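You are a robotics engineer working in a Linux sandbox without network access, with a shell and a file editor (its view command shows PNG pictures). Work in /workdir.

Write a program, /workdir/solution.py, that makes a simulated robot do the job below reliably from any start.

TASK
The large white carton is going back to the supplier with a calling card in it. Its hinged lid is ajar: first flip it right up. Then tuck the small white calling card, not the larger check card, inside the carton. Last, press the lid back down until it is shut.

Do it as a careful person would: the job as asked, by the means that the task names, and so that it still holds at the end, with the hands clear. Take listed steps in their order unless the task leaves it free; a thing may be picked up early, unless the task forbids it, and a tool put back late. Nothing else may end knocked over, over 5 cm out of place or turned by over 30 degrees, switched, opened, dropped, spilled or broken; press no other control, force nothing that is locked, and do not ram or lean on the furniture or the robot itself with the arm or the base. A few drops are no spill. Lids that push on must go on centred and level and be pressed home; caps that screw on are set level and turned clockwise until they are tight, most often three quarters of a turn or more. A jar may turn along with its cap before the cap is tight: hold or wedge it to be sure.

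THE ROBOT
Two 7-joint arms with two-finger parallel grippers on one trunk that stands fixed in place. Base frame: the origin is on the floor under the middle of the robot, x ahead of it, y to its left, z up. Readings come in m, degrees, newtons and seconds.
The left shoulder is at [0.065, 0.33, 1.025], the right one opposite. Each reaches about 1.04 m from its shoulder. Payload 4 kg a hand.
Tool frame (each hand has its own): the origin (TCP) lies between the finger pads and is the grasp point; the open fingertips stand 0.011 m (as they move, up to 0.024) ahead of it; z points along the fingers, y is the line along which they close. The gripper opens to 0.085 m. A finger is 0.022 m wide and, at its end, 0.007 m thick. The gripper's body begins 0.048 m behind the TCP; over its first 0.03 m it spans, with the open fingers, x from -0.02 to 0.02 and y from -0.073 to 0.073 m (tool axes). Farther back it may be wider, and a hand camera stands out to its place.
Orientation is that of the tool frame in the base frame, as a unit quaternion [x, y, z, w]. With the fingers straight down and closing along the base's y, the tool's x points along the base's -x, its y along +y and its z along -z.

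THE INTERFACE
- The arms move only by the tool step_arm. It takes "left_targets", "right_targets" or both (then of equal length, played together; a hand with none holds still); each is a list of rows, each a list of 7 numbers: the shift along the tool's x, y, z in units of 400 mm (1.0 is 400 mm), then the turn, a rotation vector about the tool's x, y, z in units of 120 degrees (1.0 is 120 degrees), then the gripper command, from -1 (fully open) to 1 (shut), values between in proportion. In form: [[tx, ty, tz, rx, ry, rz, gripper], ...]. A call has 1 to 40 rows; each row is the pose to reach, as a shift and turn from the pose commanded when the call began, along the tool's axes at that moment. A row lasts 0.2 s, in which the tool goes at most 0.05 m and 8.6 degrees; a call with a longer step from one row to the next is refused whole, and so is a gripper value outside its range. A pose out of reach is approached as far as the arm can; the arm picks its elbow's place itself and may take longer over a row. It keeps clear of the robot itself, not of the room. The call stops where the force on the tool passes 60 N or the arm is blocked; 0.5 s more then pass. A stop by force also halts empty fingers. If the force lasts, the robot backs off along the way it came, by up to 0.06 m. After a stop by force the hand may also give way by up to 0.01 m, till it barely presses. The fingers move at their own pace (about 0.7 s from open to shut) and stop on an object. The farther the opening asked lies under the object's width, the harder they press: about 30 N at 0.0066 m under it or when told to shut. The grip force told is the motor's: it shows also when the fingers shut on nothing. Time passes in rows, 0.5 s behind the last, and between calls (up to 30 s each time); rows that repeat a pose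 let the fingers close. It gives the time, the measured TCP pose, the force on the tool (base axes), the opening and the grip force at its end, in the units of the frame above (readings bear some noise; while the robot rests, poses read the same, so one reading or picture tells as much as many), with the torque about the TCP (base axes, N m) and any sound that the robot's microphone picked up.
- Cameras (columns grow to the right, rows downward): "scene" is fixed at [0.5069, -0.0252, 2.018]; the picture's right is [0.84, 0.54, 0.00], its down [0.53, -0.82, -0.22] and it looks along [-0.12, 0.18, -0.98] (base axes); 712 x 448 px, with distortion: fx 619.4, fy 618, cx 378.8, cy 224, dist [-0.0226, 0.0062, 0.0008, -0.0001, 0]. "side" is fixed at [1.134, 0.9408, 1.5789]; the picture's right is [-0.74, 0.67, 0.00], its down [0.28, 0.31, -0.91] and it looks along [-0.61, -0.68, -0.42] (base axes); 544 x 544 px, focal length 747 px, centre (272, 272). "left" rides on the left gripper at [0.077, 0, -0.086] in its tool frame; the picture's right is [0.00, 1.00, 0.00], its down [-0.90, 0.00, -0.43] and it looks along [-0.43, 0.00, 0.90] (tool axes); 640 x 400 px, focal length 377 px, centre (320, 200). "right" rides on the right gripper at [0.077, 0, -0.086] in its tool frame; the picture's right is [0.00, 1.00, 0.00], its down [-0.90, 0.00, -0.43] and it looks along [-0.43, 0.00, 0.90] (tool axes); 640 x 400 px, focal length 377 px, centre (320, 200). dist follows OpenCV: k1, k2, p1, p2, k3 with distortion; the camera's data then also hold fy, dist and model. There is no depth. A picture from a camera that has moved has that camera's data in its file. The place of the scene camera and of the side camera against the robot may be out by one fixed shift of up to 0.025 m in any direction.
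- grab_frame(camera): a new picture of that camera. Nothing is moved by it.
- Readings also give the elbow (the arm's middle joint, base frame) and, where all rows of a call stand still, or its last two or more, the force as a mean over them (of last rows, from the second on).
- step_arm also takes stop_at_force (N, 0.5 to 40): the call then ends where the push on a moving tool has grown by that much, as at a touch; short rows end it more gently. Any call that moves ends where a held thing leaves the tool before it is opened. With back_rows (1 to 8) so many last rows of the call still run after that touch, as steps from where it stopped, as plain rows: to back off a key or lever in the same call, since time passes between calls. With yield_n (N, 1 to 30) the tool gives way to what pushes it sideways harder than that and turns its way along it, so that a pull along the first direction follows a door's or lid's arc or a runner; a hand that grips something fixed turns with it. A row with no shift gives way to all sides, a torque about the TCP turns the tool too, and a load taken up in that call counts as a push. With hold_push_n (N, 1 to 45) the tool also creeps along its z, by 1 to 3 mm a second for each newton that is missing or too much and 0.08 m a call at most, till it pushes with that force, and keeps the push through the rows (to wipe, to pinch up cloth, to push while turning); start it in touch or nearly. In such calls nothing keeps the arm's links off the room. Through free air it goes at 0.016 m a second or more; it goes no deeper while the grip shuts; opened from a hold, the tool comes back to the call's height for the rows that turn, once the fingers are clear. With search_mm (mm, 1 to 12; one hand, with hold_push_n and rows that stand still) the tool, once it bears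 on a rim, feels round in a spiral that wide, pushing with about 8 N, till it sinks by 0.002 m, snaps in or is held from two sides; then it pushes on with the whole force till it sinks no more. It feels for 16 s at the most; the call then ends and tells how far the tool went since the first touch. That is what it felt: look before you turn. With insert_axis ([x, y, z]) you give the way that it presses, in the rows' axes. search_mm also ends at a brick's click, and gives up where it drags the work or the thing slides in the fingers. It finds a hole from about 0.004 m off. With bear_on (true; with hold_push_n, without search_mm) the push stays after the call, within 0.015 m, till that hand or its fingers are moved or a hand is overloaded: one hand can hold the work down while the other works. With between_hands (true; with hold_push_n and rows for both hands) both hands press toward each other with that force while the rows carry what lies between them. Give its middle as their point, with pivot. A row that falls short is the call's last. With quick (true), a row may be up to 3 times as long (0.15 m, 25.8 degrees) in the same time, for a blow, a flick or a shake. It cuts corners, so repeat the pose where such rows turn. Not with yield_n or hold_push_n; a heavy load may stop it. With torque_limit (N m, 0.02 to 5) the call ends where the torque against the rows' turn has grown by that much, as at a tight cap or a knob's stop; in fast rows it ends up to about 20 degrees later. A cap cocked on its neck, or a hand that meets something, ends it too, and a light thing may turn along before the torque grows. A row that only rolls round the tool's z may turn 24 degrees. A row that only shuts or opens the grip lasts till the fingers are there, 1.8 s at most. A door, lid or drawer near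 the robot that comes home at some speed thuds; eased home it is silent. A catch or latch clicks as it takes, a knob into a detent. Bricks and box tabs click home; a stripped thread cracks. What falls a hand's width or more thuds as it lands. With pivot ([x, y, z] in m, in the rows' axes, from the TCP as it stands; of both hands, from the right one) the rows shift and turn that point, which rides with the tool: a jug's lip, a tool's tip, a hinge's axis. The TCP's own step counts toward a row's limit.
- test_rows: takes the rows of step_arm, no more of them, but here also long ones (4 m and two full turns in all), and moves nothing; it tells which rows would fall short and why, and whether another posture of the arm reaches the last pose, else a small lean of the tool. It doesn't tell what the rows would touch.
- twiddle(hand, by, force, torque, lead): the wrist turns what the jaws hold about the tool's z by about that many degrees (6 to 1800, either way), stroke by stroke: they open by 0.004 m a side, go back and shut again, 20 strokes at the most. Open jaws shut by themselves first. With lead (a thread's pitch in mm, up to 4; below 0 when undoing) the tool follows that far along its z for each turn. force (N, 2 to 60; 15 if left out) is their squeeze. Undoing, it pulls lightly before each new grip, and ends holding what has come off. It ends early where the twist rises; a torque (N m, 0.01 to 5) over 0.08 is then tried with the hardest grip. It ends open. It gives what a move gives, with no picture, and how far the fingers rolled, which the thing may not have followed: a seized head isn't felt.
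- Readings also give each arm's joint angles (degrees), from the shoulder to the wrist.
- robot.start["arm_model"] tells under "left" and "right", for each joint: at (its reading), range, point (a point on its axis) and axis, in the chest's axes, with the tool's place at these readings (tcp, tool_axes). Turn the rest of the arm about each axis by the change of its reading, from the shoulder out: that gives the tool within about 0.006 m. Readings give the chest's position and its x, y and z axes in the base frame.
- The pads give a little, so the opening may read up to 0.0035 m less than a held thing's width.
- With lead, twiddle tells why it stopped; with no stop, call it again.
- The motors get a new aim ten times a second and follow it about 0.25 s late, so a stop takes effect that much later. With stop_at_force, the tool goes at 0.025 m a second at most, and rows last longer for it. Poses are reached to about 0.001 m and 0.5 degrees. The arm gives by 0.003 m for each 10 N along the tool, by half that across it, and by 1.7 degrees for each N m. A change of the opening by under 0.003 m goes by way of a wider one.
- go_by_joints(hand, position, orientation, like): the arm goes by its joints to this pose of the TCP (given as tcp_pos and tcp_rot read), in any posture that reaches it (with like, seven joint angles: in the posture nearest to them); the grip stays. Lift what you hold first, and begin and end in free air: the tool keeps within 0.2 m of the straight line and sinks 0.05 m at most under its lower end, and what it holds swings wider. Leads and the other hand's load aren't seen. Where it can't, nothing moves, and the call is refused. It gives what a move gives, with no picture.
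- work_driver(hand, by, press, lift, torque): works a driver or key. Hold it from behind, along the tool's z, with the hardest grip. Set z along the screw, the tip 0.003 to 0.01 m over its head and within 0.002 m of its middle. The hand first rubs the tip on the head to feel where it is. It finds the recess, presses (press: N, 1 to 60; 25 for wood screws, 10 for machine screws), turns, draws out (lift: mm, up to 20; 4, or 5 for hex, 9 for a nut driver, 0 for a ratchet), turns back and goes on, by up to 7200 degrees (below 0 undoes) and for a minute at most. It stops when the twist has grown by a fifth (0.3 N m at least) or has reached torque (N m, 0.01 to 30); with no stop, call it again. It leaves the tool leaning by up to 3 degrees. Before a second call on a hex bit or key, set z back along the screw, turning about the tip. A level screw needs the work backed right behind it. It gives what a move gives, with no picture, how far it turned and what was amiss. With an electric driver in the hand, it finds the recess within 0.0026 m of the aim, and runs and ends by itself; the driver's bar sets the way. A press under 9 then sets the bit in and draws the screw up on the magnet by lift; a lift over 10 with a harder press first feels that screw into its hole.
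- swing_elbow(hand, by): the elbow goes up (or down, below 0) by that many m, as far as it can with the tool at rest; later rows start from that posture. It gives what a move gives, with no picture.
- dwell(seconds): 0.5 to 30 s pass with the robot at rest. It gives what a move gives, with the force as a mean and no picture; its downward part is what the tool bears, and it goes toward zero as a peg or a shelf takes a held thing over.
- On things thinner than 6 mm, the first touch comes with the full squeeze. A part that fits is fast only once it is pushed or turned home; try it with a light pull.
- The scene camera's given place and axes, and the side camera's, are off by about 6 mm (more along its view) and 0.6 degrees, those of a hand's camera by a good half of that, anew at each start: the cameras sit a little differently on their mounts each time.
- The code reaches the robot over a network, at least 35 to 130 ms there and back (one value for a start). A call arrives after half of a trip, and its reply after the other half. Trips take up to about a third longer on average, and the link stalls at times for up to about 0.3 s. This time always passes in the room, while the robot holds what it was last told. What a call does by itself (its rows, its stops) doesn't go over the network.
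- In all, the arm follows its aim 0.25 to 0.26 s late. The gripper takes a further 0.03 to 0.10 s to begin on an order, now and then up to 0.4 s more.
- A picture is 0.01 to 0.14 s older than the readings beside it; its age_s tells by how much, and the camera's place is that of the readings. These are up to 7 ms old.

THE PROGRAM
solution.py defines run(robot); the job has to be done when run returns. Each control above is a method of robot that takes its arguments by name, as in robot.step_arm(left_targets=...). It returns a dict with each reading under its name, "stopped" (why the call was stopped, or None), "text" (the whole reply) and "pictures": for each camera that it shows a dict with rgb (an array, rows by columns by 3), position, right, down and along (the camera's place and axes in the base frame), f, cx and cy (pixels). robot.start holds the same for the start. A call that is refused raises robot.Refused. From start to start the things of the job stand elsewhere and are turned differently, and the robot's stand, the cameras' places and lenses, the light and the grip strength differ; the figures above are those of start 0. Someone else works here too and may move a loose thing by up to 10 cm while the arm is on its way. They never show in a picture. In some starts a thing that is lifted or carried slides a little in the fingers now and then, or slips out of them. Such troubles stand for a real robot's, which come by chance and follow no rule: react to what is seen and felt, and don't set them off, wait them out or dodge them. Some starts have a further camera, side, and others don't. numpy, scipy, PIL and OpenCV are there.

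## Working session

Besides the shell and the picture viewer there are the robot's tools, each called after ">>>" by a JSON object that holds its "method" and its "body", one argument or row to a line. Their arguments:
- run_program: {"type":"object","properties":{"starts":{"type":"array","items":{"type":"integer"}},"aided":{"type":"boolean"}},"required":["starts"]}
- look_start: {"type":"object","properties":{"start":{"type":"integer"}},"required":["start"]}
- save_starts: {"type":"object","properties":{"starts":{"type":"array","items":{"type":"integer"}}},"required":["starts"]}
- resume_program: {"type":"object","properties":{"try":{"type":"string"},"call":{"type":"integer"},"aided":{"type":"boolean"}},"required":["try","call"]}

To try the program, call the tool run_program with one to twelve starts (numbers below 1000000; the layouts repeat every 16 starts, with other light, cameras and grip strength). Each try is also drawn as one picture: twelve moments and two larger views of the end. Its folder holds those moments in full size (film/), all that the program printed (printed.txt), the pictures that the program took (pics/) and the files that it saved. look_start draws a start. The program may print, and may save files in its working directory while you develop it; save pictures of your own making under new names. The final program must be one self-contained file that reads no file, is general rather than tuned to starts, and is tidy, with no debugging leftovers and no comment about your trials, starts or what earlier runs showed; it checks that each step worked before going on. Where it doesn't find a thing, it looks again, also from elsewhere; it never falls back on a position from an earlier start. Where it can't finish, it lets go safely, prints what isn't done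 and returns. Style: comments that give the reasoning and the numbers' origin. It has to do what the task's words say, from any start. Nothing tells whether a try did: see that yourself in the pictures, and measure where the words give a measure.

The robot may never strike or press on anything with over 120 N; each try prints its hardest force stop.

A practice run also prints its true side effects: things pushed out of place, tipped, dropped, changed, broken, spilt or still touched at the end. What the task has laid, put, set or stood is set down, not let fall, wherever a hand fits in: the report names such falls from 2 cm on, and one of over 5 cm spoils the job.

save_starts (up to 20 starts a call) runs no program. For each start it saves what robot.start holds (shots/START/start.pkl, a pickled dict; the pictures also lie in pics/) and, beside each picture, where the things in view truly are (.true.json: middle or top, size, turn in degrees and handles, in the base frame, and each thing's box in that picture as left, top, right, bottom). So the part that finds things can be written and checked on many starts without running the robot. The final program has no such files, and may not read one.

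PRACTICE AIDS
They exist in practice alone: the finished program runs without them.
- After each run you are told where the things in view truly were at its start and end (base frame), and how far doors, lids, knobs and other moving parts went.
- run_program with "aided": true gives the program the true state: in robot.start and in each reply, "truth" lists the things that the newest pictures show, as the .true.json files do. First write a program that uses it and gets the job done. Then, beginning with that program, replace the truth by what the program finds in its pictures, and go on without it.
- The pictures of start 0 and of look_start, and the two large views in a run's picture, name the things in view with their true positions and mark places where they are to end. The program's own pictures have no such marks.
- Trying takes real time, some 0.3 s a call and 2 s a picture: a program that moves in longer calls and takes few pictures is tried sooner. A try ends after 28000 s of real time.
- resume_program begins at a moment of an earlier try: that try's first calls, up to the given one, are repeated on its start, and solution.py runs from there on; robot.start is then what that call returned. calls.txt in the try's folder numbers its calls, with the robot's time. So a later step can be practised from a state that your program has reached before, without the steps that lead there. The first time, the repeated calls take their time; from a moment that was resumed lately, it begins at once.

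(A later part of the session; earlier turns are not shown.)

```bash
cd /workdir && ls . dev runs && cat mk.sh && wc -l dev/*.py && cat dev/a_head.py dev/b_kin.py
```

```text
.:
dev
mk.sh
mont.py
mp.py
pics
runs
shots
solution.py
start0
t.py
tab.py
v
zoom.py

dev:
a_head.py
b_kin.py
c_body.py
d_things.py
e1.py
e2.py
e3.py
e4.py
f_job.py
lib0.py
z_aided.py

runs:
002_start7
003_start7
004_start7
005_start7
006_start7
007_start7
008_start7
009_start7
010_start7
cd /workdir/dev; cat a_head.py b_kin.py c_body.py d_things.py f_job.py z_aided.py > ../solution.py
   96 dev/a_head.py
  169 dev/b_kin.py
   91 dev/c_body.py
   53 dev/d_things.py
   18 dev/e1.py
   22 dev/e2.py
   51 dev/e3.py
   22 dev/e4.py
  378 dev/f_job.py
  117 dev/lib0.py
   44 dev/z_aided.py
 1061 total
"""Put the calling card into the white carton: lid up, card in, lid shut.

* The lid is turned by the shut fingertips, put under its edge from one short end of the
  carton and led round the hinge. The hinge holds the lid at any angle by friction.
* The card lies flat and is too thin for the fingertips to catch, so it is slid until it
  overhangs the table's front edge and is pinched there by a level hand.
* The card is stood on the carton's floor between two of the suction cups and let go.
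* The lid is led back round the hinge and pressed home.

Loose things may be moved at any time, so each touch is aimed from a picture taken just
before it, and each step is checked by a picture taken after it.
"""
import itertools
import math

import cv2
import numpy as np
from scipy.optimize import least_squares
from scipy.spatial.distance import cdist
from scipy.spatial.transform import Rotation

HANDS = ("left", "right")
UP = np.array([0.0, 0.0, 1.0])

# The workplace and the things, as measured (m).
TABLE_Z = 0.930
CLEAR_STRIP = 0.22       # the table is bare this far in from its front edge
CLUTTER_HEIGHT = 0.08    # trays, rack and dummy cheeses behind the strip
TALL_FROM = 0.42         # lamp and instruments stand farther in than this
CARTON_L, CARTON_W, CARTON_H = 0.160, 0.100, 0.111
CARTON_FLOOR = 0.004
HINGE_Y, HINGE_Z = 0.049, 0.112   # in the carton's axes; the hinge runs along its x
LID_DEPTH = 0.099
CUP_PITCH = 0.045        # three suction cups stand in a row along the carton's x
CARD_L, CARD_W = 0.060, 0.040

# The hand, from the robot's description (m, tool axes).
TIP = 0.024              # shut fingertips ahead of the TCP
OPEN = 0.085
CAMERA_AT = np.array([0.077, 0.0, -0.086])
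CAMERA_AXES = np.array([[0.0, 1.0, 0.0], [-0.902, 0.0, -0.431], [-0.431, 0.0, 0.902]]).T


class Hitch(Exception):
    """An attempt did not work; the step may be tried again."""


class GiveUp(Exception):
    """A step cannot be done."""


# --------------------------------------------------------------------------- geometry

def unit(v):
    v = np.asarray(v, float)
    return v / np.linalg.norm(v)


def heading(angle):
    return np.array([math.cos(angle), math.sin(angle), 0.0])


def wrap(angle):
    return (angle + math.pi) % (2 * math.pi) - math.pi


def turn(rotvec):
    return Rotation.from_rotvec(rotvec).as_matrix()


def tool_axes(z, x):
    """Orientation with the fingers along z and the camera's side toward x."""
    z = unit(z)
    x = unit(x - z * (np.asarray(x) @ z))
    return np.column_stack([x, np.cross(z, x), z])


def view_pose(eye, target, top):
    """Tool pose that puts the camera at eye, aimed at target, the picture's top toward top."""
    along = unit(target - eye)
    right = unit(np.cross(along, top))
    axes = np.column_stack([right, np.cross(along, right), along]) @ CAMERA_AXES.T
    axes = Rotation.from_matrix(axes).as_matrix()
    return eye - axes @ CAMERA_AT, axes


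def subdivide(poses, step, degrees):
    """The poses after the first, with more put between so that no step is longer than given."""
    out = []
    for (p0, r0), (p1, r1) in zip(poses, poses[1:]):
        w = Rotation.from_matrix(r0.T @ r1).as_rotvec()
        n = max(1, math.ceil(np.linalg.norm(p1 - p0) / step),
                math.ceil(math.degrees(np.linalg.norm(w)) / degrees))
        out += [(p0 + (p1 - p0) * i / n, r0 @ turn(w * i / n)) for i in range(1, n + 1)]
    return out


# --------------------------------------------------------------------------- reach

def spin(axis, angle):
    """Rotation matrices about the base's y (axis 1) or z (axis 2) for an array of angles."""
    i, j = (2, 0) if axis == 1 else (0, 1)
    m = np.zeros(np.shape(angle) + (3, 3))
    m[..., axis, axis] = 1
    m[..., i, i] = m[..., j, j] = np.cos(angle)
    m[..., j, i] = np.sin(angle)
    m[..., i, j] = -np.sin(angle)
    return m


class Arm:
    """Tells in which posture, and how comfortably, an arm can follow a path of poses.

    The arm is a ball joint, a hinge and a ball joint (its offsets, 0.012 m at most, are
    left out), so every pose has closed-form postures for each swivel of the elbow.
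    Comfort is the least of the joints' distances from their limits in degrees and the
    links' clearances in units of 2 mm.
    """

    SWIVELS = np.radians(np.arange(-180, 180, 7.5))
    # Balls that cover the hand behind the fingers: x, y, z in tool axes, and the radius.
    HAND = np.array([[0, 0, -0.11, 0.042], [0.08, 0, -0.105, 0.03], [-0.04, 0, -0.115, 0.025],
                     [0, 0, -0.17, 0.046], [0.06, 0, -0.19, 0.04], [0, 0, -0.24, 0.046]])
    FINGERS = np.array([[0, y, z, r] for y in (-0.04, 0.04) for z, r in ((0, 0.025), (-0.06, 0.035))])
    # The mast between the shoulders and the camera head on it.
    MAST = np.array([[-0.07, 0, z, 0.03] for z in np.arange(0.76, 1.45, 0.04)]
                    + [[-0.06, y, 1.47, 0.06] for y in (-0.05, 0.05)])
    LINK_RADIUS = 0.052

    def __init__(self, start, hand):
        model = start["arm_model"][hand]
        chest, chest_axes = np.array(start["chest position"]), np.array(start["chest axes"]).T
        points = np.array(model["point"]) @ chest_axes.T + chest
        axes = np.array(model["axis"]) @ chest_axes.T
        tcp = chest_axes @ model["tcp"] + chest
        self.limits = np.array(model["range"])
        self.shoulder = np.array([*points[0, :2], points[1, 2]])
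        self.lengths = [np.linalg.norm(b - a) for a, b in
                        ((self.shoulder, points[3]), (points[3], points[5]), (points[5], tcp))]
        # With all readings at zero the arm points straight up, its axes along z and y in turn.
        # Turning the joints back one by one gives the links as they lie then.
        back, self.signs, self.links = np.eye(3), np.zeros(7), np.zeros((7, 3))
        for i, reading in enumerate(np.radians(model["at"])):
            self.signs[i] = np.sign((back @ axes[i])[2 - i % 2])
            back = back @ turn(-reading * unit(axes[i]))
            self.links[i] = back @ ((points[i + 1] if i < 6 else tcp) - points[i])
        self.foot = points[0]
        self.tool_at_zero = back @ chest_axes @ np.array(model["tool_axes"]).T
        self.column = np.array([[*self.foot[:2], z, 0.05] for z in np.arange(0.78, 1.05, 0.06)])

    def forward(self, joints, balls=HAND):
        """TCP, tool axes and the covering balls (upper arm first) for readings in degrees."""
        angles = np.radians(joints) * self.signs
        axes, points = np.eye(3), [self.foot]
        for i in range(7):
            axes = axes @ spin(2 - i % 2, angles[..., i])
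            points.append(points[-1] + axes @ self.links[i])
        shoulder, elbow, wrist, tcp = points[1::2]
        axes = axes @ self.tool_at_zero
        centres = [shoulder + (elbow - shoulder) * k for k in (0.3, 0.55, 0.8, 1.0)]
        centres += [elbow + (wrist - elbow) * k for k in (0.33, 0.67, 1.0)]
        centres = np.stack(centres + [tcp + axes @ ball[:3] for ball in balls], -2)
        radii = np.r_[[self.LINK_RADIUS] * 7, balls[:, 3]]
        radii = np.broadcast_to(radii[:, None], centres.shape[:-1] + (1,))
        return tcp, axes, np.concatenate([centres, radii], -1)

    def postures(self, poses):
        """Readings [pose, swivel, branch, joint] that reach the poses, and whether they do."""
        upper, fore, hand = self.lengths
        axes = np.array([r for _, r in poses])
        span = np.array([p for p, _ in poses]) - hand * axes[:, :, 2] - self.shoulder
        far = np.linalg.norm(span, axis=1, keepdims=True)
        line = span / far
        foot = (upper ** 2 - fore ** 2 + far ** 2) / (2 * far)
        height = np.sqrt(np.maximum(upper ** 2 - foot ** 2, 0))
        across = np.cross(line, UP)
        across /= np.linalg.norm(across, axis=1, keepdims=True) + 1e-9
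        ring = (np.cos(self.SWIVELS)[:, None] * np.cross(across, line)[:, None]
                + np.sin(self.SWIVELS)[:, None] * across[:, None])
        elbow = (foot * line)[:, None] + height[:, None] * ring

        def aim(v, sign):
            return (np.arctan2(sign * v[..., 1], sign * v[..., 0]),
                    sign * np.arctan2(np.hypot(v[..., 0], v[..., 1]), v[..., 2]))

        branches = []
        for shoulder_side in (1, -1):
            a1, a2 = aim(elbow, shoulder_side)
            frame = spin(2, a1) @ spin(1, a2)
            a3, a4 = aim(np.einsum("...ji,...j->...i", frame, span[:, None] - elbow), 1)
            frame = frame @ spin(2, a3) @ spin(1, a4)
            rest = np.swapaxes(frame, -1, -2) @ (axes @ self.tool_at_zero.T)[:, None]
            for wrist_side in (1, -1):
                a5, a6 = aim(rest[..., 2], wrist_side)
                a7 = np.arctan2(wrist_side * rest[..., 2, 1], -wrist_side * rest[..., 2, 0])
                branches.append(np.stack([a1, a2, a3, a4, a5, a6, a7], -1))
        return np.degrees(np.stack(branches, 2)) * self.signs, height[:, 0] > 0.06

    def margin(self, joints):
        margin = np.minimum(joints - self.limits[:, 0], self.limits[:, 1] - joints)
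        # A nearly straight elbow loses reach fast; a bent one is no worse for being near its stop.
        margin[..., 3] = np.minimum(joints[..., 3] - 12, 1.5 * (self.limits[3, 1] - joints[..., 3]))
        return margin.min(-1)

    def clearance(self, joints, room, hand=HAND):
        balls = self.forward(joints, hand)[2]

        def gap(mine, others):
            d = cdist(mine[..., :3].reshape(-1, 3), others[:, :3]) - others[:, 3]
            return (d.min(1).reshape(mine.shape[:-1]) - mine[..., 3]).min(-1)

        clear = np.minimum(gap(balls, np.vstack([self.MAST, room.balls])),
                           gap(balls[..., 6:, :], self.column))
        inward, over = balls[..., 0] - room.edge, balls[..., 2] - TABLE_Z
        for front, height in ((0, 0), (CLEAR_STRIP, CLUTTER_HEIGHT), (TALL_FROM, 0.3)):
            d = np.hypot(np.maximum(front - inward, 0), np.maximum(over - height, 0))
            clear = np.minimum(clear, (d - balls[..., 3]).min(-1))
        # Beside the table, the elbow stays above its level and the rest above the drawers' handles.
        return np.minimum(clear, np.minimum(over[..., 3] - 0.08, over.min(-1) + 0.06))

    def follow(self, poses, room):
        """Postures at the first pose, and the least comfort along the path from each."""
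        poses = poses[:1] + subdivide(poses, 0.05, 15)
        joints, reached = self.postures(poses)
        comfort = np.where(reached[:, None, None], self.margin(joints), -99)
        within = comfort > 0
        if within.any():
            comfort[within] = np.minimum(comfort[within],
                                         self.clearance(joints[within], room) / 0.002)
        best = comfort[-1]
        for i in range(len(poses) - 2, -1, -1):
            onward = np.full(best.shape, -99.0)
            for drift in (-1, 0, 1):
                jump = np.abs(np.roll(joints[i + 1], drift, 0) - joints[i]).max(-1)
                # The robot swivels the elbow only when it has to, so staying put is preferred.
                onward = np.maximum(onward, np.where(
                    jump < 35, np.roll(best, drift, 0) - 1.5 * abs(drift), -99))
            best = np.minimum(comfort[i], onward)
        return joints[0].reshape(-1, 7), best.ravel()

    def route(self, first, last, room):
        """Postures that lead through free air from first to last, or None."""
        hand = np.vstack([self.HAND, self.FINGERS])
        wanted = min(0.04, self.clearance(np.array([first, last]), room, hand).min() - 0.004)

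        def free(*stops):
            line = np.vstack([np.linspace(a, b, 2 + int(np.abs(b - a).max() / 5))
                              for a, b in zip(stops, stops[1:])])
            return self.clearance(line, room, hand).min() >= wanted

        if free(first, last):
            return [last]
        spread = np.random.default_rng(0).normal(size=(600, 7)) * np.linspace(8, 60, 600)[:, None]
        for via in (first + last) / 2 + spread:
            if self.margin(via) > 8 and free(first, via, last):
                return [via, last]
        return None


class Room:
    """What an arm has to keep off: the table from its edge on, and some balls."""

    def __init__(self, edge, balls):
        self.edge, self.balls = edge, np.vstack(balls)
```

```bash
cd /workdir && cat dev/c_body.py dev/d_things.py dev/z_aided.py
```

```text
# --------------------------------------------------------------------------- motion

class Body:
    """The robot's controls, with poses (position, tool axes) given in the base frame."""

    def __init__(self, robot):
        self.robot, self.reading = robot, robot.start
        self.arms = {hand: Arm(robot.start, hand) for hand in HANDS}
        self.opening = dict.fromkeys(HANDS, OPEN)

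    def call(self, control, **arguments):
        try:
            reply = getattr(self.robot, control)(**arguments)
        except self.robot.Refused as refusal:
            raise Hitch(f"{control} was refused: {refusal}") from None
        if "left_tcp_pos" in reply:
            self.reading = reply
        return reply

    def pose(self, hand):
        return (np.array(self.reading[hand + "_tcp_pos"]),
                Rotation.from_quat(self.reading[hand + "_tcp_rot"]).as_matrix())

    def joints(self, hand):
        return np.array(self.reading[hand + "_joint angles"])

    def rows(self, hand, poses):
        here, axes = self.pose(hand)
        grip = 1 - 2 * self.opening[hand] / OPEN
        return {hand + "_targets": [
            [*(axes.T @ (p - here) / 0.4).tolist(),
             *(Rotation.from_matrix(axes.T @ r).as_rotvec(degrees=True) / 120).tolist(), grip]
            for p, r in poses]}

    def reaches(self, hand, poses):
        """The robot's own word on whether it can follow these poses from where it is."""
        poses = poses[::-math.ceil(len(poses) / 40)][::-1]
        return "fall short" not in self.call("test_rows", **self.rows(hand, poses))["text"]

    def move(self, hand, poses, step=0.03, degrees=7, **options):
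        """Go through the poses in straight lines. True if a touch that was asked for ended it."""
        poses = subdivide([self.pose(hand)] + list(poses), step, degrees)
        size = math.ceil(len(poses) / math.ceil(len(poses) / 40))
        for i in range(0, len(poses), size):
            reply = self.call("step_arm", **self.rows(hand, poses[i:i + size]), **options)
            if "stop_at_force" in options and "as much as was asked" in (reply["stopped"] or ""):
                return True
            if reply["stopped"]:
                raise Hitch(reply["stopped"])
            if "out of reach" in reply["text"]:
                raise Hitch(f"the {hand} hand fell short of its pose")
        return False

    def shift(self, hand, by, **options):
        here, axes = self.pose(hand)
        return self.move(hand, [(here + by, axes)], **options)

    def feel(self, hand, by, force):
        """Creep along by (10 mm a second) until something is touched."""
        return self.shift(hand, by, step=0.002, stop_at_force=force)

    def stand(self, hand, rows, **options):
        return self.call("step_arm", **self.rows(hand, [self.pose(hand)] * rows), **options)

    def grip(self, hand, opening):
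        if opening != self.opening[hand]:
            self.opening[hand] = opening
            self.stand(hand, 3)

    def travel(self, hand, pose, joints, room):
        """Go by the joints to a pose in the given posture, round whatever is in the room."""
        arm, here = self.arms[hand], self.joints(hand)
        stops = arm.route(here, joints, room)
        if stops is None:
            raise Hitch(f"no free way for the {hand} arm")
        # Short legs leave the robot no room to choose a way of its own.
        legs = []
        for a, b in zip([here] + stops, stops):
            legs += list(np.linspace(a, b, 2 + int(np.abs(b - a).max() / 70))[1:])
        for i, leg in enumerate(legs):
            position, axes = pose if i == len(legs) - 1 else arm.forward(leg)[:2]
            reply = self.call("go_by_joints", hand=hand, position=position.tolist(),
                              orientation=Rotation.from_matrix(axes).as_quat().tolist(),
                              like=leg.tolist())
            if reply["stopped"]:
                raise Hitch(reply["stopped"])

    def picture(self, camera):
        return self.call("grab_frame", camera=camera)["pictures"][camera]


# --------------------------------------------------------------------------- the things

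class Carton:
    """The carton's place on the table: x runs along the hinge, y from the front to the hinge."""

    def __init__(self, x, y, yaw, lid):
        self.values = np.array([x, y, yaw, lid])
        self.foot, self.yaw, self.lid = np.array([x, y, TABLE_Z]), yaw, lid
        self.ex, self.ey = heading(yaw), heading(yaw + math.pi / 2)

    def at(self, x, y, z):
        return self.foot + x * self.ex + y * self.ey + z * UP

    def round_hinge(self, x, radius, angle):
        return self.at(x, HINGE_Y - radius * math.cos(angle), HINGE_Z + radius * math.sin(angle))

    def balls(self, lid=True):
        """Small balls over the walls and the lid, for the planner."""
        xs, ys = np.linspace(-1, 1, 7) * CARTON_L / 2, np.linspace(-1, 1, 5) * CARTON_W / 2
        ring = [(x, y) for x in xs for y in ys[[0, -1]]] + [(x, y) for x in xs[[0, -1]] for y in ys[1:-1]]
        points = [self.at(x, y, z) for x, y in ring for z in (0.03, 0.07, CARTON_H)]
        if lid:
            points += [self.round_hinge(x, r, self.lid) for x in xs for r in (0.035, 0.07, LID_DEPTH)]
        return np.column_stack([points, np.full(len(points), 0.004)])

    def distance(self, other):
        """How far the corners lie from those of another estimate, at most."""
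        return (np.linalg.norm(self.foot - other.foot)
                + abs(wrap(self.yaw - other.yaw)) * math.hypot(CARTON_L, CARTON_W) / 2)


class Card:
    """The card lying flat; yaw is the way of its long sides."""

    def __init__(self, x, y, yaw):
        self.centre, self.yaw = np.array([x, y, TABLE_Z]), yaw


class Edge:
    """The table's front edge, the line x = x0 + slope * y."""

    def __init__(self, x0, slope):
        self.x0, self.slope = x0, slope
        self.yaw = -math.atan(slope)
        self.inward = heading(self.yaw)

    def at(self, y):
        return np.array([self.x0 + self.slope * y, y, TABLE_Z])

    def depth(self, point):
        return (point - self.at(0)) @ self.inward


import json, time
np.set_printoptions(precision=4, suppress=True, linewidth=160)
class Aided(Job):
    def __init__(s,robot):
        super().__init__(robot); s.truth={}; s.take(robot.start); s.n=0
        rank=s.rank
        def r(plans,lid=True):
            t=time.time(); out=rank(plans,lid); p=out[0] if out else None
            print(f'  rank {len(plans)}->{len(out)} {time.time()-t:.1f}s', p and (p.hand,round(p.comfort),p.joints.round(),{k:np.round(np.hstack(v),2) for k,v in p.__dict__.items() if k in('way','pinch','tuck')})); return out
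        s.rank=r
    def take(s,o):
        for k in o.get('truth',[]):
            if 'top' not in k: s.truth[k['name']]=k
        s.cups=[k['centre'] for k in o.get('truth',[]) if k['name']=='suction cup']
    def snap(s,hand,tag):
        o=s.body.call('grab_frame',camera=hand); s.take(o); pic=o['pictures'][hand]
        s.n+=1
        import pickle
        pickle.dump(dict(pic={k:v for k,v in pic.items() if k!='rgb'},png=cv2.imencode('.png',pic['rgb'])[1],hand=hand,tag=tag,truth=dict(s.truth),pose=s.body.pose(hand),opening=s.body.opening[hand]),open(f'v{s.n:03d}_{tag}.pkl','wb'))
    def note(s,hand,tag):
        s.snap(hand,'n'+tag.split()[0]); r=s.body.reading; c=s.truth['calling card']
        print(tag,hand,r['time'],r[hand+'_tcp_pos'],r[hand+'_ft_force'],'w',r[hand+'_grip_width'],r[hand+'_gripper_force'],'card',c['centre'],c.get('tilt'),'lid',s.truth['large white carton lid']['now'])
    def see_carton(s,hand):
        s.snap(hand,'carton'); c=s.truth['large white carton']
        s.carton=Carton(*c['centre'][:2],math.radians(c['yaw']),math.radians(s.truth['large white carton lid']['now']))
    def see_card(s,hand):
        s.snap(hand,'card'); c=s.truth['calling card']
        s.card=Card(*c['centre'][:2],math.radians(c['yaw'])); print('  card',c['centre'],c['yaw'],'depth',round(s.edge.depth(s.card.centre),4))
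    def find_card(s):
        c=s.truth['calling card']; s.card=Card(*c['centre'][:2],math.radians(c['yaw']))
    def survey(s):
        s.edge=Edge(0.45,0)
        for hand,y,ty in(('left',0.28,0.2),('right',-0.24,-0.15)):
            pose=view_pose(np.array([0.42,y,1.42]),np.array([0.50,ty,TABLE_Z]),np.array([1.,0,0]))
            p=s.rank([Plan(hand,[pose,pose],0)])[0]; s.travel(hand,pose,p.joints)
        for hand in HANDS: s.snap(hand,'survey')
        s.see_carton('left')
        d=s.truth['top right drawer']; ax=-np.array(d['axis']); c=np.array(d['centre'])
        rack=s.truth['pass tray']; g=s.truth.get('wire rack',rack)
        yaw=math.atan2(ax[1],ax[0]); p=np.array(d['handles'][0])-0.0*ax
        s.edge=Edge(p[0]+math.tan(yaw)*p[1],-math.tan(yaw)); print('edge',s.edge.x0,s.edge.slope)
def run(robot):
    Aided(robot).do()
```

```bash
cd /workdir && cat dev/f_job.py
```

```text
# --------------------------------------------------------------------------- the job

class Plan:
    """One way of doing a move: the hand, its poses, what speaks against it, and its details."""

    def __init__(self, hand, poses, cost, **details):
        self.hand, self.poses, self.cost = hand, poses, cost
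        self.__dict__.update(details)


def other(hand):
    return HANDS[1 - HANDS.index(hand)]


def by_tip(tip, axes, ahead=TIP):
    """The pose that puts the point so far ahead of the TCP at tip."""
    return tip - ahead * axes[:, 2], axes


class Job:
    REST = np.array([-30.0, -10, 0, 90, 0, 100, 0])   # drawn in, turned outward, fingers down
    EASY = 18            # comfort beyond this is not worth anything
    ENTRY = 0.015        # how far the fingertips go in under the lid's side edge
    LID_RADIUS = 0.079   # the fingers (0.022 wide) then stay short of the tuck flap
    CARD_INSIDE = 0.0075  # the card's middle stays this far inside the table's edge
    CARD_AHEAD = TIP + CARD_L / 2 + CARD_INSIDE + 0.002   # its far end from the pinching TCP

    def __init__(self, robot):
        self.body = Body(robot)
        self.edge = self.carton = self.card = None
        self.holding = None

    # ---- planning and getting about

    def room(self, hand, lid=True):
        """The room for one arm, the other being at rest."""
        idle = self.body.arms[other(hand)]
        balls = [idle.column, idle.forward(self.REST, np.vstack([idle.HAND, idle.FINGERS]))[2]]
        return Room(self.edge.x0, balls + ([self.carton.balls(lid)] if self.carton else []))

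    def rank(self, plans, lid=True):
        """The plans that can be followed, best first, each with the posture to begin in."""
        rooms, good = {hand: self.room(hand, lid) for hand in HANDS}, []
        for plan in plans:
            joints, comfort = self.body.arms[plan.hand].follow(plan.poses, rooms[plan.hand])
            way = np.abs(joints - self.body.joints(plan.hand)).sum(1)
            merit = np.minimum(comfort, self.EASY) + 0.1 * np.minimum(comfort, 40) - way / 150
            best = np.where(comfort > 2, merit, -999).argmax()
            if comfort[best] > 2:
                plan.joints, plan.comfort, plan.merit = joints[best], comfort[best], merit[best] - plan.cost
                good.append(plan)
        return sorted(good, key=lambda plan: -plan.merit)

    def travel(self, hand, pose, joints):
        idle = self.body.arms[other(hand)]
        balls = [idle.column, idle.forward(self.body.joints(other(hand)),
                                           np.vstack([idle.HAND, idle.FINGERS]))[2]]
        balls += [self.carton.balls()] if self.carton else []
        self.body.travel(hand, pose, joints, Room(self.edge.x0, balls))

    def rest(self, hand):
        if np.abs(self.body.joints(hand) - self.REST)[:6].max() > 20:
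            joints = np.r_[self.REST[:6], np.clip(self.body.joints(hand)[6], -90, 90)]
            self.travel(hand, self.body.arms[hand].forward(joints)[:2], joints)

    def begin(self, plans, what):
        """Go to the first pose of the best plan that the robot says it can follow."""
        for plan in plans[:5]:
            self.rest(other(plan.hand))
            try:
                self.travel(plan.hand, plan.poses[0], plan.joints)
            except Hitch:
                continue
            if self.body.reaches(plan.hand, plan.poses[1:] or plan.poses):
                return plan
        raise Hitch(f"no arm can reach to {what}")

    def attempt(self, step, what, tries):
        for _ in range(tries):
            try:
                return step()
            except Hitch as hitch:
                print(f"While trying to {what}: {hitch}")
        raise GiveUp(f"could not {what}")

    # ---- the lid

    def lid_path(self, carton, end, skew, tilt, side, opening):
        """Poses for the shut fingertips: outside, ready, in under the lid, round the hinge, out."""
        level = turn(skew * UP) @ (-end * carton.ex)
        axes = tool_axes(level * math.cos(tilt) - UP * math.sin(tilt), side * np.cross(UP, level))

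        def tip(degrees, inside, radius=self.LID_RADIUS):
            return by_tip(carton.round_hinge(end * (CARTON_L / 2 - inside), radius,
                                             math.radians(degrees)), axes)

        # The fingertips lead the lid's angle by about 7 degrees, their own half thickness.
        if opening:
            # The gap is tallest near the front; the tips' lower corner clears the rim by 3.5 mm.
            low = 0.0025 + 0.007 * math.cos(tilt)
            first, last, radius = math.degrees(math.asin(low / 0.084)), 137, 0.084
            if carton.lid > math.radians(45):
                first, radius = math.degrees(carton.lid) - 30, self.LID_RADIUS
        else:
            first, last, radius = min(172, math.degrees(carton.lid) + 32), 28, self.LID_RADIUS
        ready = tip(first, -0.03, radius)
        outside = (ready[0] - 0.04 * level + 0.06 * UP, axes)
        arc = [tip(a, self.ENTRY) for a in np.linspace(first, last, 2 + int(abs(last - first) / 6))[1:]]
        back = last - math.copysign(16, last - first)
        away = tip(back, -0.03)
        return [outside, ready, tip(first, self.ENTRY, radius), *arc, tip(back, self.ENTRY), away,
                (away[0] - 0.04 * level + 0.05 * UP, axes)]

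    def lid_plans(self, opening):
        plans = []
        for end, skew, tilt, side in itertools.product((1, -1), (0, -18, 18), (30, 38, 45), (1, -1)):
            way = (end, math.radians(skew), math.radians(tilt), side, opening)
            # A flatter hand along the hinge fits the gap best; a camera in front sees into it.
            cost = abs(skew) / 6 + (tilt - 30) / 4 + (end != side)
            plans += [Plan(hand, self.lid_path(self.carton, *way), cost, way=way) for hand in HANDS]
        return self.rank(plans, lid=False)

    def turn_lid(self, opening):
        body = self.body
        plan = self.begin(self.lid_plans(opening), "the lid")
        hand = plan.hand
        body.grip(hand, 0.0)
        for stage in (0, 1):
            self.check_carton(hand)
            path = self.lid_path(self.carton, *plan.way)
            body.move(hand, [path[1]], step=0.02)
        self.check_carton(hand)
        path = self.lid_path(self.carton, *plan.way)
        body.move(hand, path[1:3], step=0.006)
        body.move(hand, path[3:-3], step=0.01)
        body.move(hand, path[-3:], step=0.02)
        self.carton = Carton(*self.carton.values[:3], math.radians(144 if opening else 20))
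        self.see_carton(hand)

    def check_carton(self, hand):
        """Look again; a carton that has been moved calls for a new plan."""
        before = self.carton
        self.see_carton(hand)
        if self.carton.distance(before) > 0.02:
            raise Hitch("the carton has been moved")

    def open_lid(self):
        if self.carton.lid < math.radians(135):
            self.turn_lid(opening=True)
        if self.carton.lid < math.radians(135):
            raise Hitch("the lid is not right up")

    def press_path(self, carton, lean, roll):
        """Poses for pressing the middle of the lid's front edge: outside, ready, down."""
        axes = turn(lean) @ tool_axes(-UP, heading(carton.yaw + roll))
        start = carton.lid + math.radians(14)
        arc = [by_tip(carton.round_hinge(0, 0.083, a) + 0.011 * np.linalg.norm(lean) * UP, axes)
               for a in np.linspace(start, math.radians(4), 4)]
        return [(arc[0][0] + 0.06 * unit(UP - axes[:, 2]), axes), *arc]

    def leans(self, hand, point, angles):
        """Rotation vectors that lean a downward hand's wrist toward its shoulder, with a cost."""
        outward = unit((point - self.body.arms[hand].shoulder) * [1, 1, 0])
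        return [(np.cross(outward, UP) * math.radians(angle), abs(angle) / 4) for angle in angles]

    def press_lid(self):
        body, plans = self.body, []
        for hand in HANDS:
            for lean, cost in self.leans(hand, self.carton.foot, (0, 15, 30)):
                for roll in np.radians(np.arange(0, 360, 45)):
                    plans.append(Plan(hand, self.press_path(self.carton, lean, roll), cost, way=(lean, roll)))
        plan = self.begin(self.rank(plans, lid=False), "the lid's top")
        hand = plan.hand
        body.grip(hand, 0.0)
        self.check_carton(hand)
        path = self.press_path(self.carton, *plan.way)
        body.move(hand, path[1:2], step=0.02)
        if not body.move(hand, path[2:], step=0.005, stop_at_force=5):
            body.feel(hand, -0.016 * UP, 5)
        self.note(hand, "pressed")
        body.stand(hand, 4, hold_push_n=6)
        self.note(hand, "held")
        body.shift(hand, 0.02 * UP, step=0.01)
        body.move(hand, path[:1])
        self.carton = Carton(*self.carton.values[:3], 0.0)
        self.see_carton(hand)

    def shut_lid(self):
        if self.carton.lid > math.radians(45):
            self.turn_lid(opening=False)
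        if self.carton.lid > math.radians(45):
            raise Hitch("the lid has not come over")
        self.press_lid()
        if self.carton.lid > math.radians(2):
            raise Hitch("the lid is not shut")

    # ---- the card

    def pinch_path(self, y, skew, side):
        """Poses of the level hand at the table's edge: outside, ready, touching, lifted clear."""
        ahead = heading(self.edge.yaw + skew)
        axes = tool_axes(ahead, side * np.cross(UP, ahead))
        # A little high, so that the lower finger lifts the card and the upper one never levers it.
        touch = by_tip(self.edge.at(y) + 0.0015 * UP, axes, TIP + 0.011 * abs(math.tan(skew)))[0]
        return [(touch + shift, axes) for shift in (
            -0.05 * ahead + 0.07 * UP, -0.045 * ahead, -0.008 * ahead, 0 * UP,
            -0.002 * ahead + 0.025 * UP, 0.06 * ahead + 0.07 * UP)]

    def tuck_path(self, carton, gap, along, across, roll):
        """Poses for the hanging card: over the carton, at its mouth, standing on its floor."""
        axes = (turn(across * carton.ex) @ turn(along * carton.ey)
                @ tool_axes(-UP, heading(carton.yaw + roll)))
        # The foot is set off against the lean, which keeps the hand in the mouth's middle.
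        foot = carton.at(gap * CUP_PITCH / 2, 0.06 * math.sin(across), CARTON_FLOOR)
        foot = foot + CARD_W / 2 * abs(axes[2, 0]) * UP
        low = foot - 0.045 * axes[:, 2]
        return [by_tip(p, axes, self.CARD_AHEAD) for p in (
            np.r_[low[:2], TABLE_Z + CARTON_H + 0.03], low, foot)]

    def tuck_plans(self, hands):
        plans = []
        for along, across, roll in itertools.product(
                (-16, -8, 8, 16), (0, -12, 12), (-90, -70, -110, 90, 70, 110)):
            way = (-math.copysign(1, along), *np.radians([along, across, roll]))
            cost = abs(along) / 8 + abs(across) / 6 + abs(abs(roll) - 90) / 6
            plans += [Plan(hand, self.tuck_path(self.carton, *way), cost, way=way) for hand in hands]
        return self.rank(plans)

    def carry_path(self, lifted, over, height):
        """The pose between the lifted card and the carton: over the table, half turned."""
        (p0, r0), (p1, r1) = lifted, over
        # The fingers are turned down first and rolled afterwards, which keeps the hand high.
        down = turn(0.6 * Rotation.align_vectors([r1[:, 2]], [r0[:, 2]])[0].as_rotvec()) @ r0
        axes = down @ turn(0.4 * Rotation.from_matrix(down.T @ r1).as_rotvec())
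        position = p0 + 0.5 * (p1 - p0)
        position[0] = max(position[0], self.edge.x0 + 0.05)
        position[2] = p1[2] + height
        return [(position, axes)]

    def fetch_plan(self):
        """Choose the hand, the place on the edge and the whole way from there into the carton."""
        pinches = []
        for y, skew, side in itertools.product(np.arange(-0.6, 0.61, 0.04), (0, -10, 10, -20, 20), (1, -1)):
            slide = abs(y - self.card.centre[1])
            across = (y - self.carton.foot[1]) * (self.card.centre[1] - self.carton.foot[1]) < 0
            if slide < 0.36 and not across and self.gap_to_carton(self.edge.at(y)) > 0.09:
                way = (y, math.radians(skew), side)
                cost = abs(skew) / 5 + 25 * slide + 10 * abs(y - self.carton.foot[1])
                pinches += [Plan(hand, self.pinch_path(*way), cost, way=way) for hand in HANDS]
        pinches, tucks, plans = self.rank(pinches), self.tuck_plans(HANDS), []
        for hand in HANDS:
            for pinch in [p for p in pinches if p.hand == hand][:8]:
                for tuck in [t for t in tucks if t.hand == hand][:8]:
                    for height in (0.0, 0.04):
                        poses = pinch.poses + self.carry_path(pinch.poses[-1], tuck.poses[0], height) + tuck.poses
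                        plans.append(Plan(hand, poses, pinch.cost + tuck.cost, pinch=pinch.way,
                                          tuck=tuck.way, height=height))
        plans = self.rank(plans)
        if not plans:
            raise Hitch("no way to carry the card from the edge to the carton")
        return plans

    def gap_to_carton(self, point):
        return np.linalg.norm((self.carton.balls()[:, :2] - point[:2]), axis=1).min()

    def stroke(self, card, goal, yaw):
        """The fingertips' way on the table, as (place, turn so far), to bring the card to a goal."""
        change = wrap(2 * (yaw - card.yaw)) / 2
        stops = [card.centre, goal]
        # The card turns with the fingertips only while it slides, by 0.6 degrees a millimetre at most.
        needed, direct = abs(math.degrees(change)) / 600, np.linalg.norm(goal - card.centre)
        if needed > direct + 0.004:
            middle = (card.centre + goal) / 2
            deep = self.edge.depth(middle) > 0.11
            stops.insert(1, middle + self.edge.inward * (needed - direct / 2) / 2 * (-1 if deep else 1))
        lengths = np.cumsum([0] + [np.linalg.norm(b - a) for a, b in zip(stops, stops[1:])])
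        # The fingertips bear on the half that will stay on the table.
        turns = change * lengths / max(lengths[-1], 1e-6)
        return [(p + 0.012 * heading(yaw - change + t), t) for p, t in zip(stops, turns)]

    def slide_path(self, card, goal, yaw, lean, roll):
        axes = turn(lean) @ tool_axes(-UP, heading(roll))
        rise = 0.011 * np.linalg.norm(lean) * UP
        poses = [by_tip(p + rise, turn(t * UP) @ axes) for p, t in self.stroke(card, goal, yaw)]
        return [(poses[0][0] + 0.06 * UP, axes), *poses, (poses[-1][0] + 0.06 * UP, poses[-1][1])]

    def slide_card(self, y, skew):
        """Slide the card, stroke by stroke, until its end hangs over the edge at y."""
        body, plan = self.body, None
        for _ in range(10):
            yaw = self.edge.yaw + skew
            spot = self.edge.at(y) + heading(yaw) * self.CARD_INSIDE / math.cos(skew)
            off, askew = self.card.centre - spot, abs(wrap(2 * (yaw - self.card.yaw)) / 2)
            aside = abs(off @ heading(yaw + math.pi / 2))
            lined_up = askew < math.radians(7) and aside < 0.015
            if plan and lined_up and abs(off @ self.edge.inward) < 0.0028:
                return plan.hand
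            # Only a card that was seen lined up and near is pushed out over the edge.
            near = askew < math.radians(18) and np.linalg.norm(off) < 0.055
            goal = spot if near else spot + 0.033 * heading(yaw)
            plans = [Plan(hand, self.slide_path(self.card, goal, yaw, lean, roll), cost, way=(lean, roll))
                     for hand in HANDS for lean, cost in self.leans(hand, self.card.centre, (0, 12, 25))
                     for roll in np.radians(np.arange(0, 360, 30))]
            plan = self.begin(self.rank(plans), "the card")
            hand, seen = plan.hand, self.card
            body.grip(hand, 0.0)
            self.see_card(hand)
            if np.linalg.norm(self.card.centre - seen.centre) > 0.015:
                continue
            path = self.slide_path(self.card, goal, yaw, *plan.way)
            body.move(hand, [(path[1][0] + 0.008 * UP, path[1][1])], step=0.02)
            if not body.feel(hand, -0.016 * UP, 3):
                raise Hitch("the fingertips met no table")
            body.stand(hand, 3, hold_push_n=10)
            level = (body.pose(hand)[0] - path[1][0]) * UP
            # At 10 N and 15 mm a second the card goes with the fingertips; faster, it lags.
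            body.move(hand, [(p + level, r) for p, r in path[2:-1]], step=0.003, degrees=2.5, hold_push_n=10)
            body.shift(hand, 0.012 * UP, step=0.004)
            body.shift(hand, 0.05 * UP)
            self.see_card(hand)
        raise Hitch("the card does not come to lie over the edge")

    def tuck_card(self):
        body = self.body
        self.find_card()
        plans = self.fetch_plan()
        y, skew, _ = plans[0].pinch
        self.slide_card(y, skew)
        # The pinch follows the card as it lies.
        skew = wrap(2 * (self.card.yaw - self.edge.yaw)) / 2
        y = (self.card.centre - heading(self.card.yaw) * self.edge.depth(self.card.centre)
             / (heading(self.card.yaw) @ self.edge.inward))[1]
        plans = [plan for plan in plans if plan.pinch[:2] == plans[0].pinch[:2]]
        for plan in plans:
            pinch, tuck = self.pinch_path(y, skew, plan.pinch[2]), self.tuck_path(self.carton, *plan.tuck)
            plan.poses = pinch + self.carry_path(pinch[-1], tuck[0], plan.height) + tuck
        plan = self.begin(self.rank(plans), "the card's overhanging end")
        hand, path = plan.hand, plan.poses
        body.grip(hand, 0.022)
        self.see_card(hand)
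        body.move(hand, path[1:2], step=0.02)
        body.move(hand, path[2:3], step=0.01)
        ahead = path[2][1][:, 2]
        if not body.feel(hand, 0.02 * ahead, 2.5):
            raise Hitch("the lower finger met no table edge")
        self.note(hand, "edge")
        here = body.pose(hand)[0]
        body.shift(hand, -0.0018 * ahead + (path[3][0][2] - here[2]) * UP)
        body.grip(hand, 0.0)
        self.note(hand, "pinched")
        body.move(hand, path[4:6], step=0.015)
        self.note(hand, "lifted")
        body.move(hand, path[6:7], step=0.02, degrees=6)
        self.see_carton(hand)
        path = self.tuck_path(self.carton, *plan.tuck)
        body.move(hand, path[:1], step=0.02, degrees=6)
        self.see_carton(hand)
        path = self.tuck_path(self.carton, *plan.tuck)
        body.move(hand, path[:2], step=0.012)
        self.note(hand, "mouth")
        down = path[2][1][:, 2]
        touched = body.feel(hand, path[2][0] - body.pose(hand)[0] + 0.006 * down, 2)
        self.note(hand, f"floor {touched} {(body.pose(hand)[0] - path[2][0]) @ down:.4f}")
        body.grip(hand, 0.008)
        self.note(hand, "released")
        body.move(hand, path[1::-1], step=0.01)
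        self.see_carton(hand)
        self.note(hand, "out")

    def do(self):
        self.survey()
        self.attempt(self.open_lid, "flip the lid up", 5)
        self.attempt(self.tuck_card, "tuck the card in", 2)
        self.attempt(self.shut_lid, "shut the lid", 5)
        for hand in HANDS:
            self.rest(hand)
```

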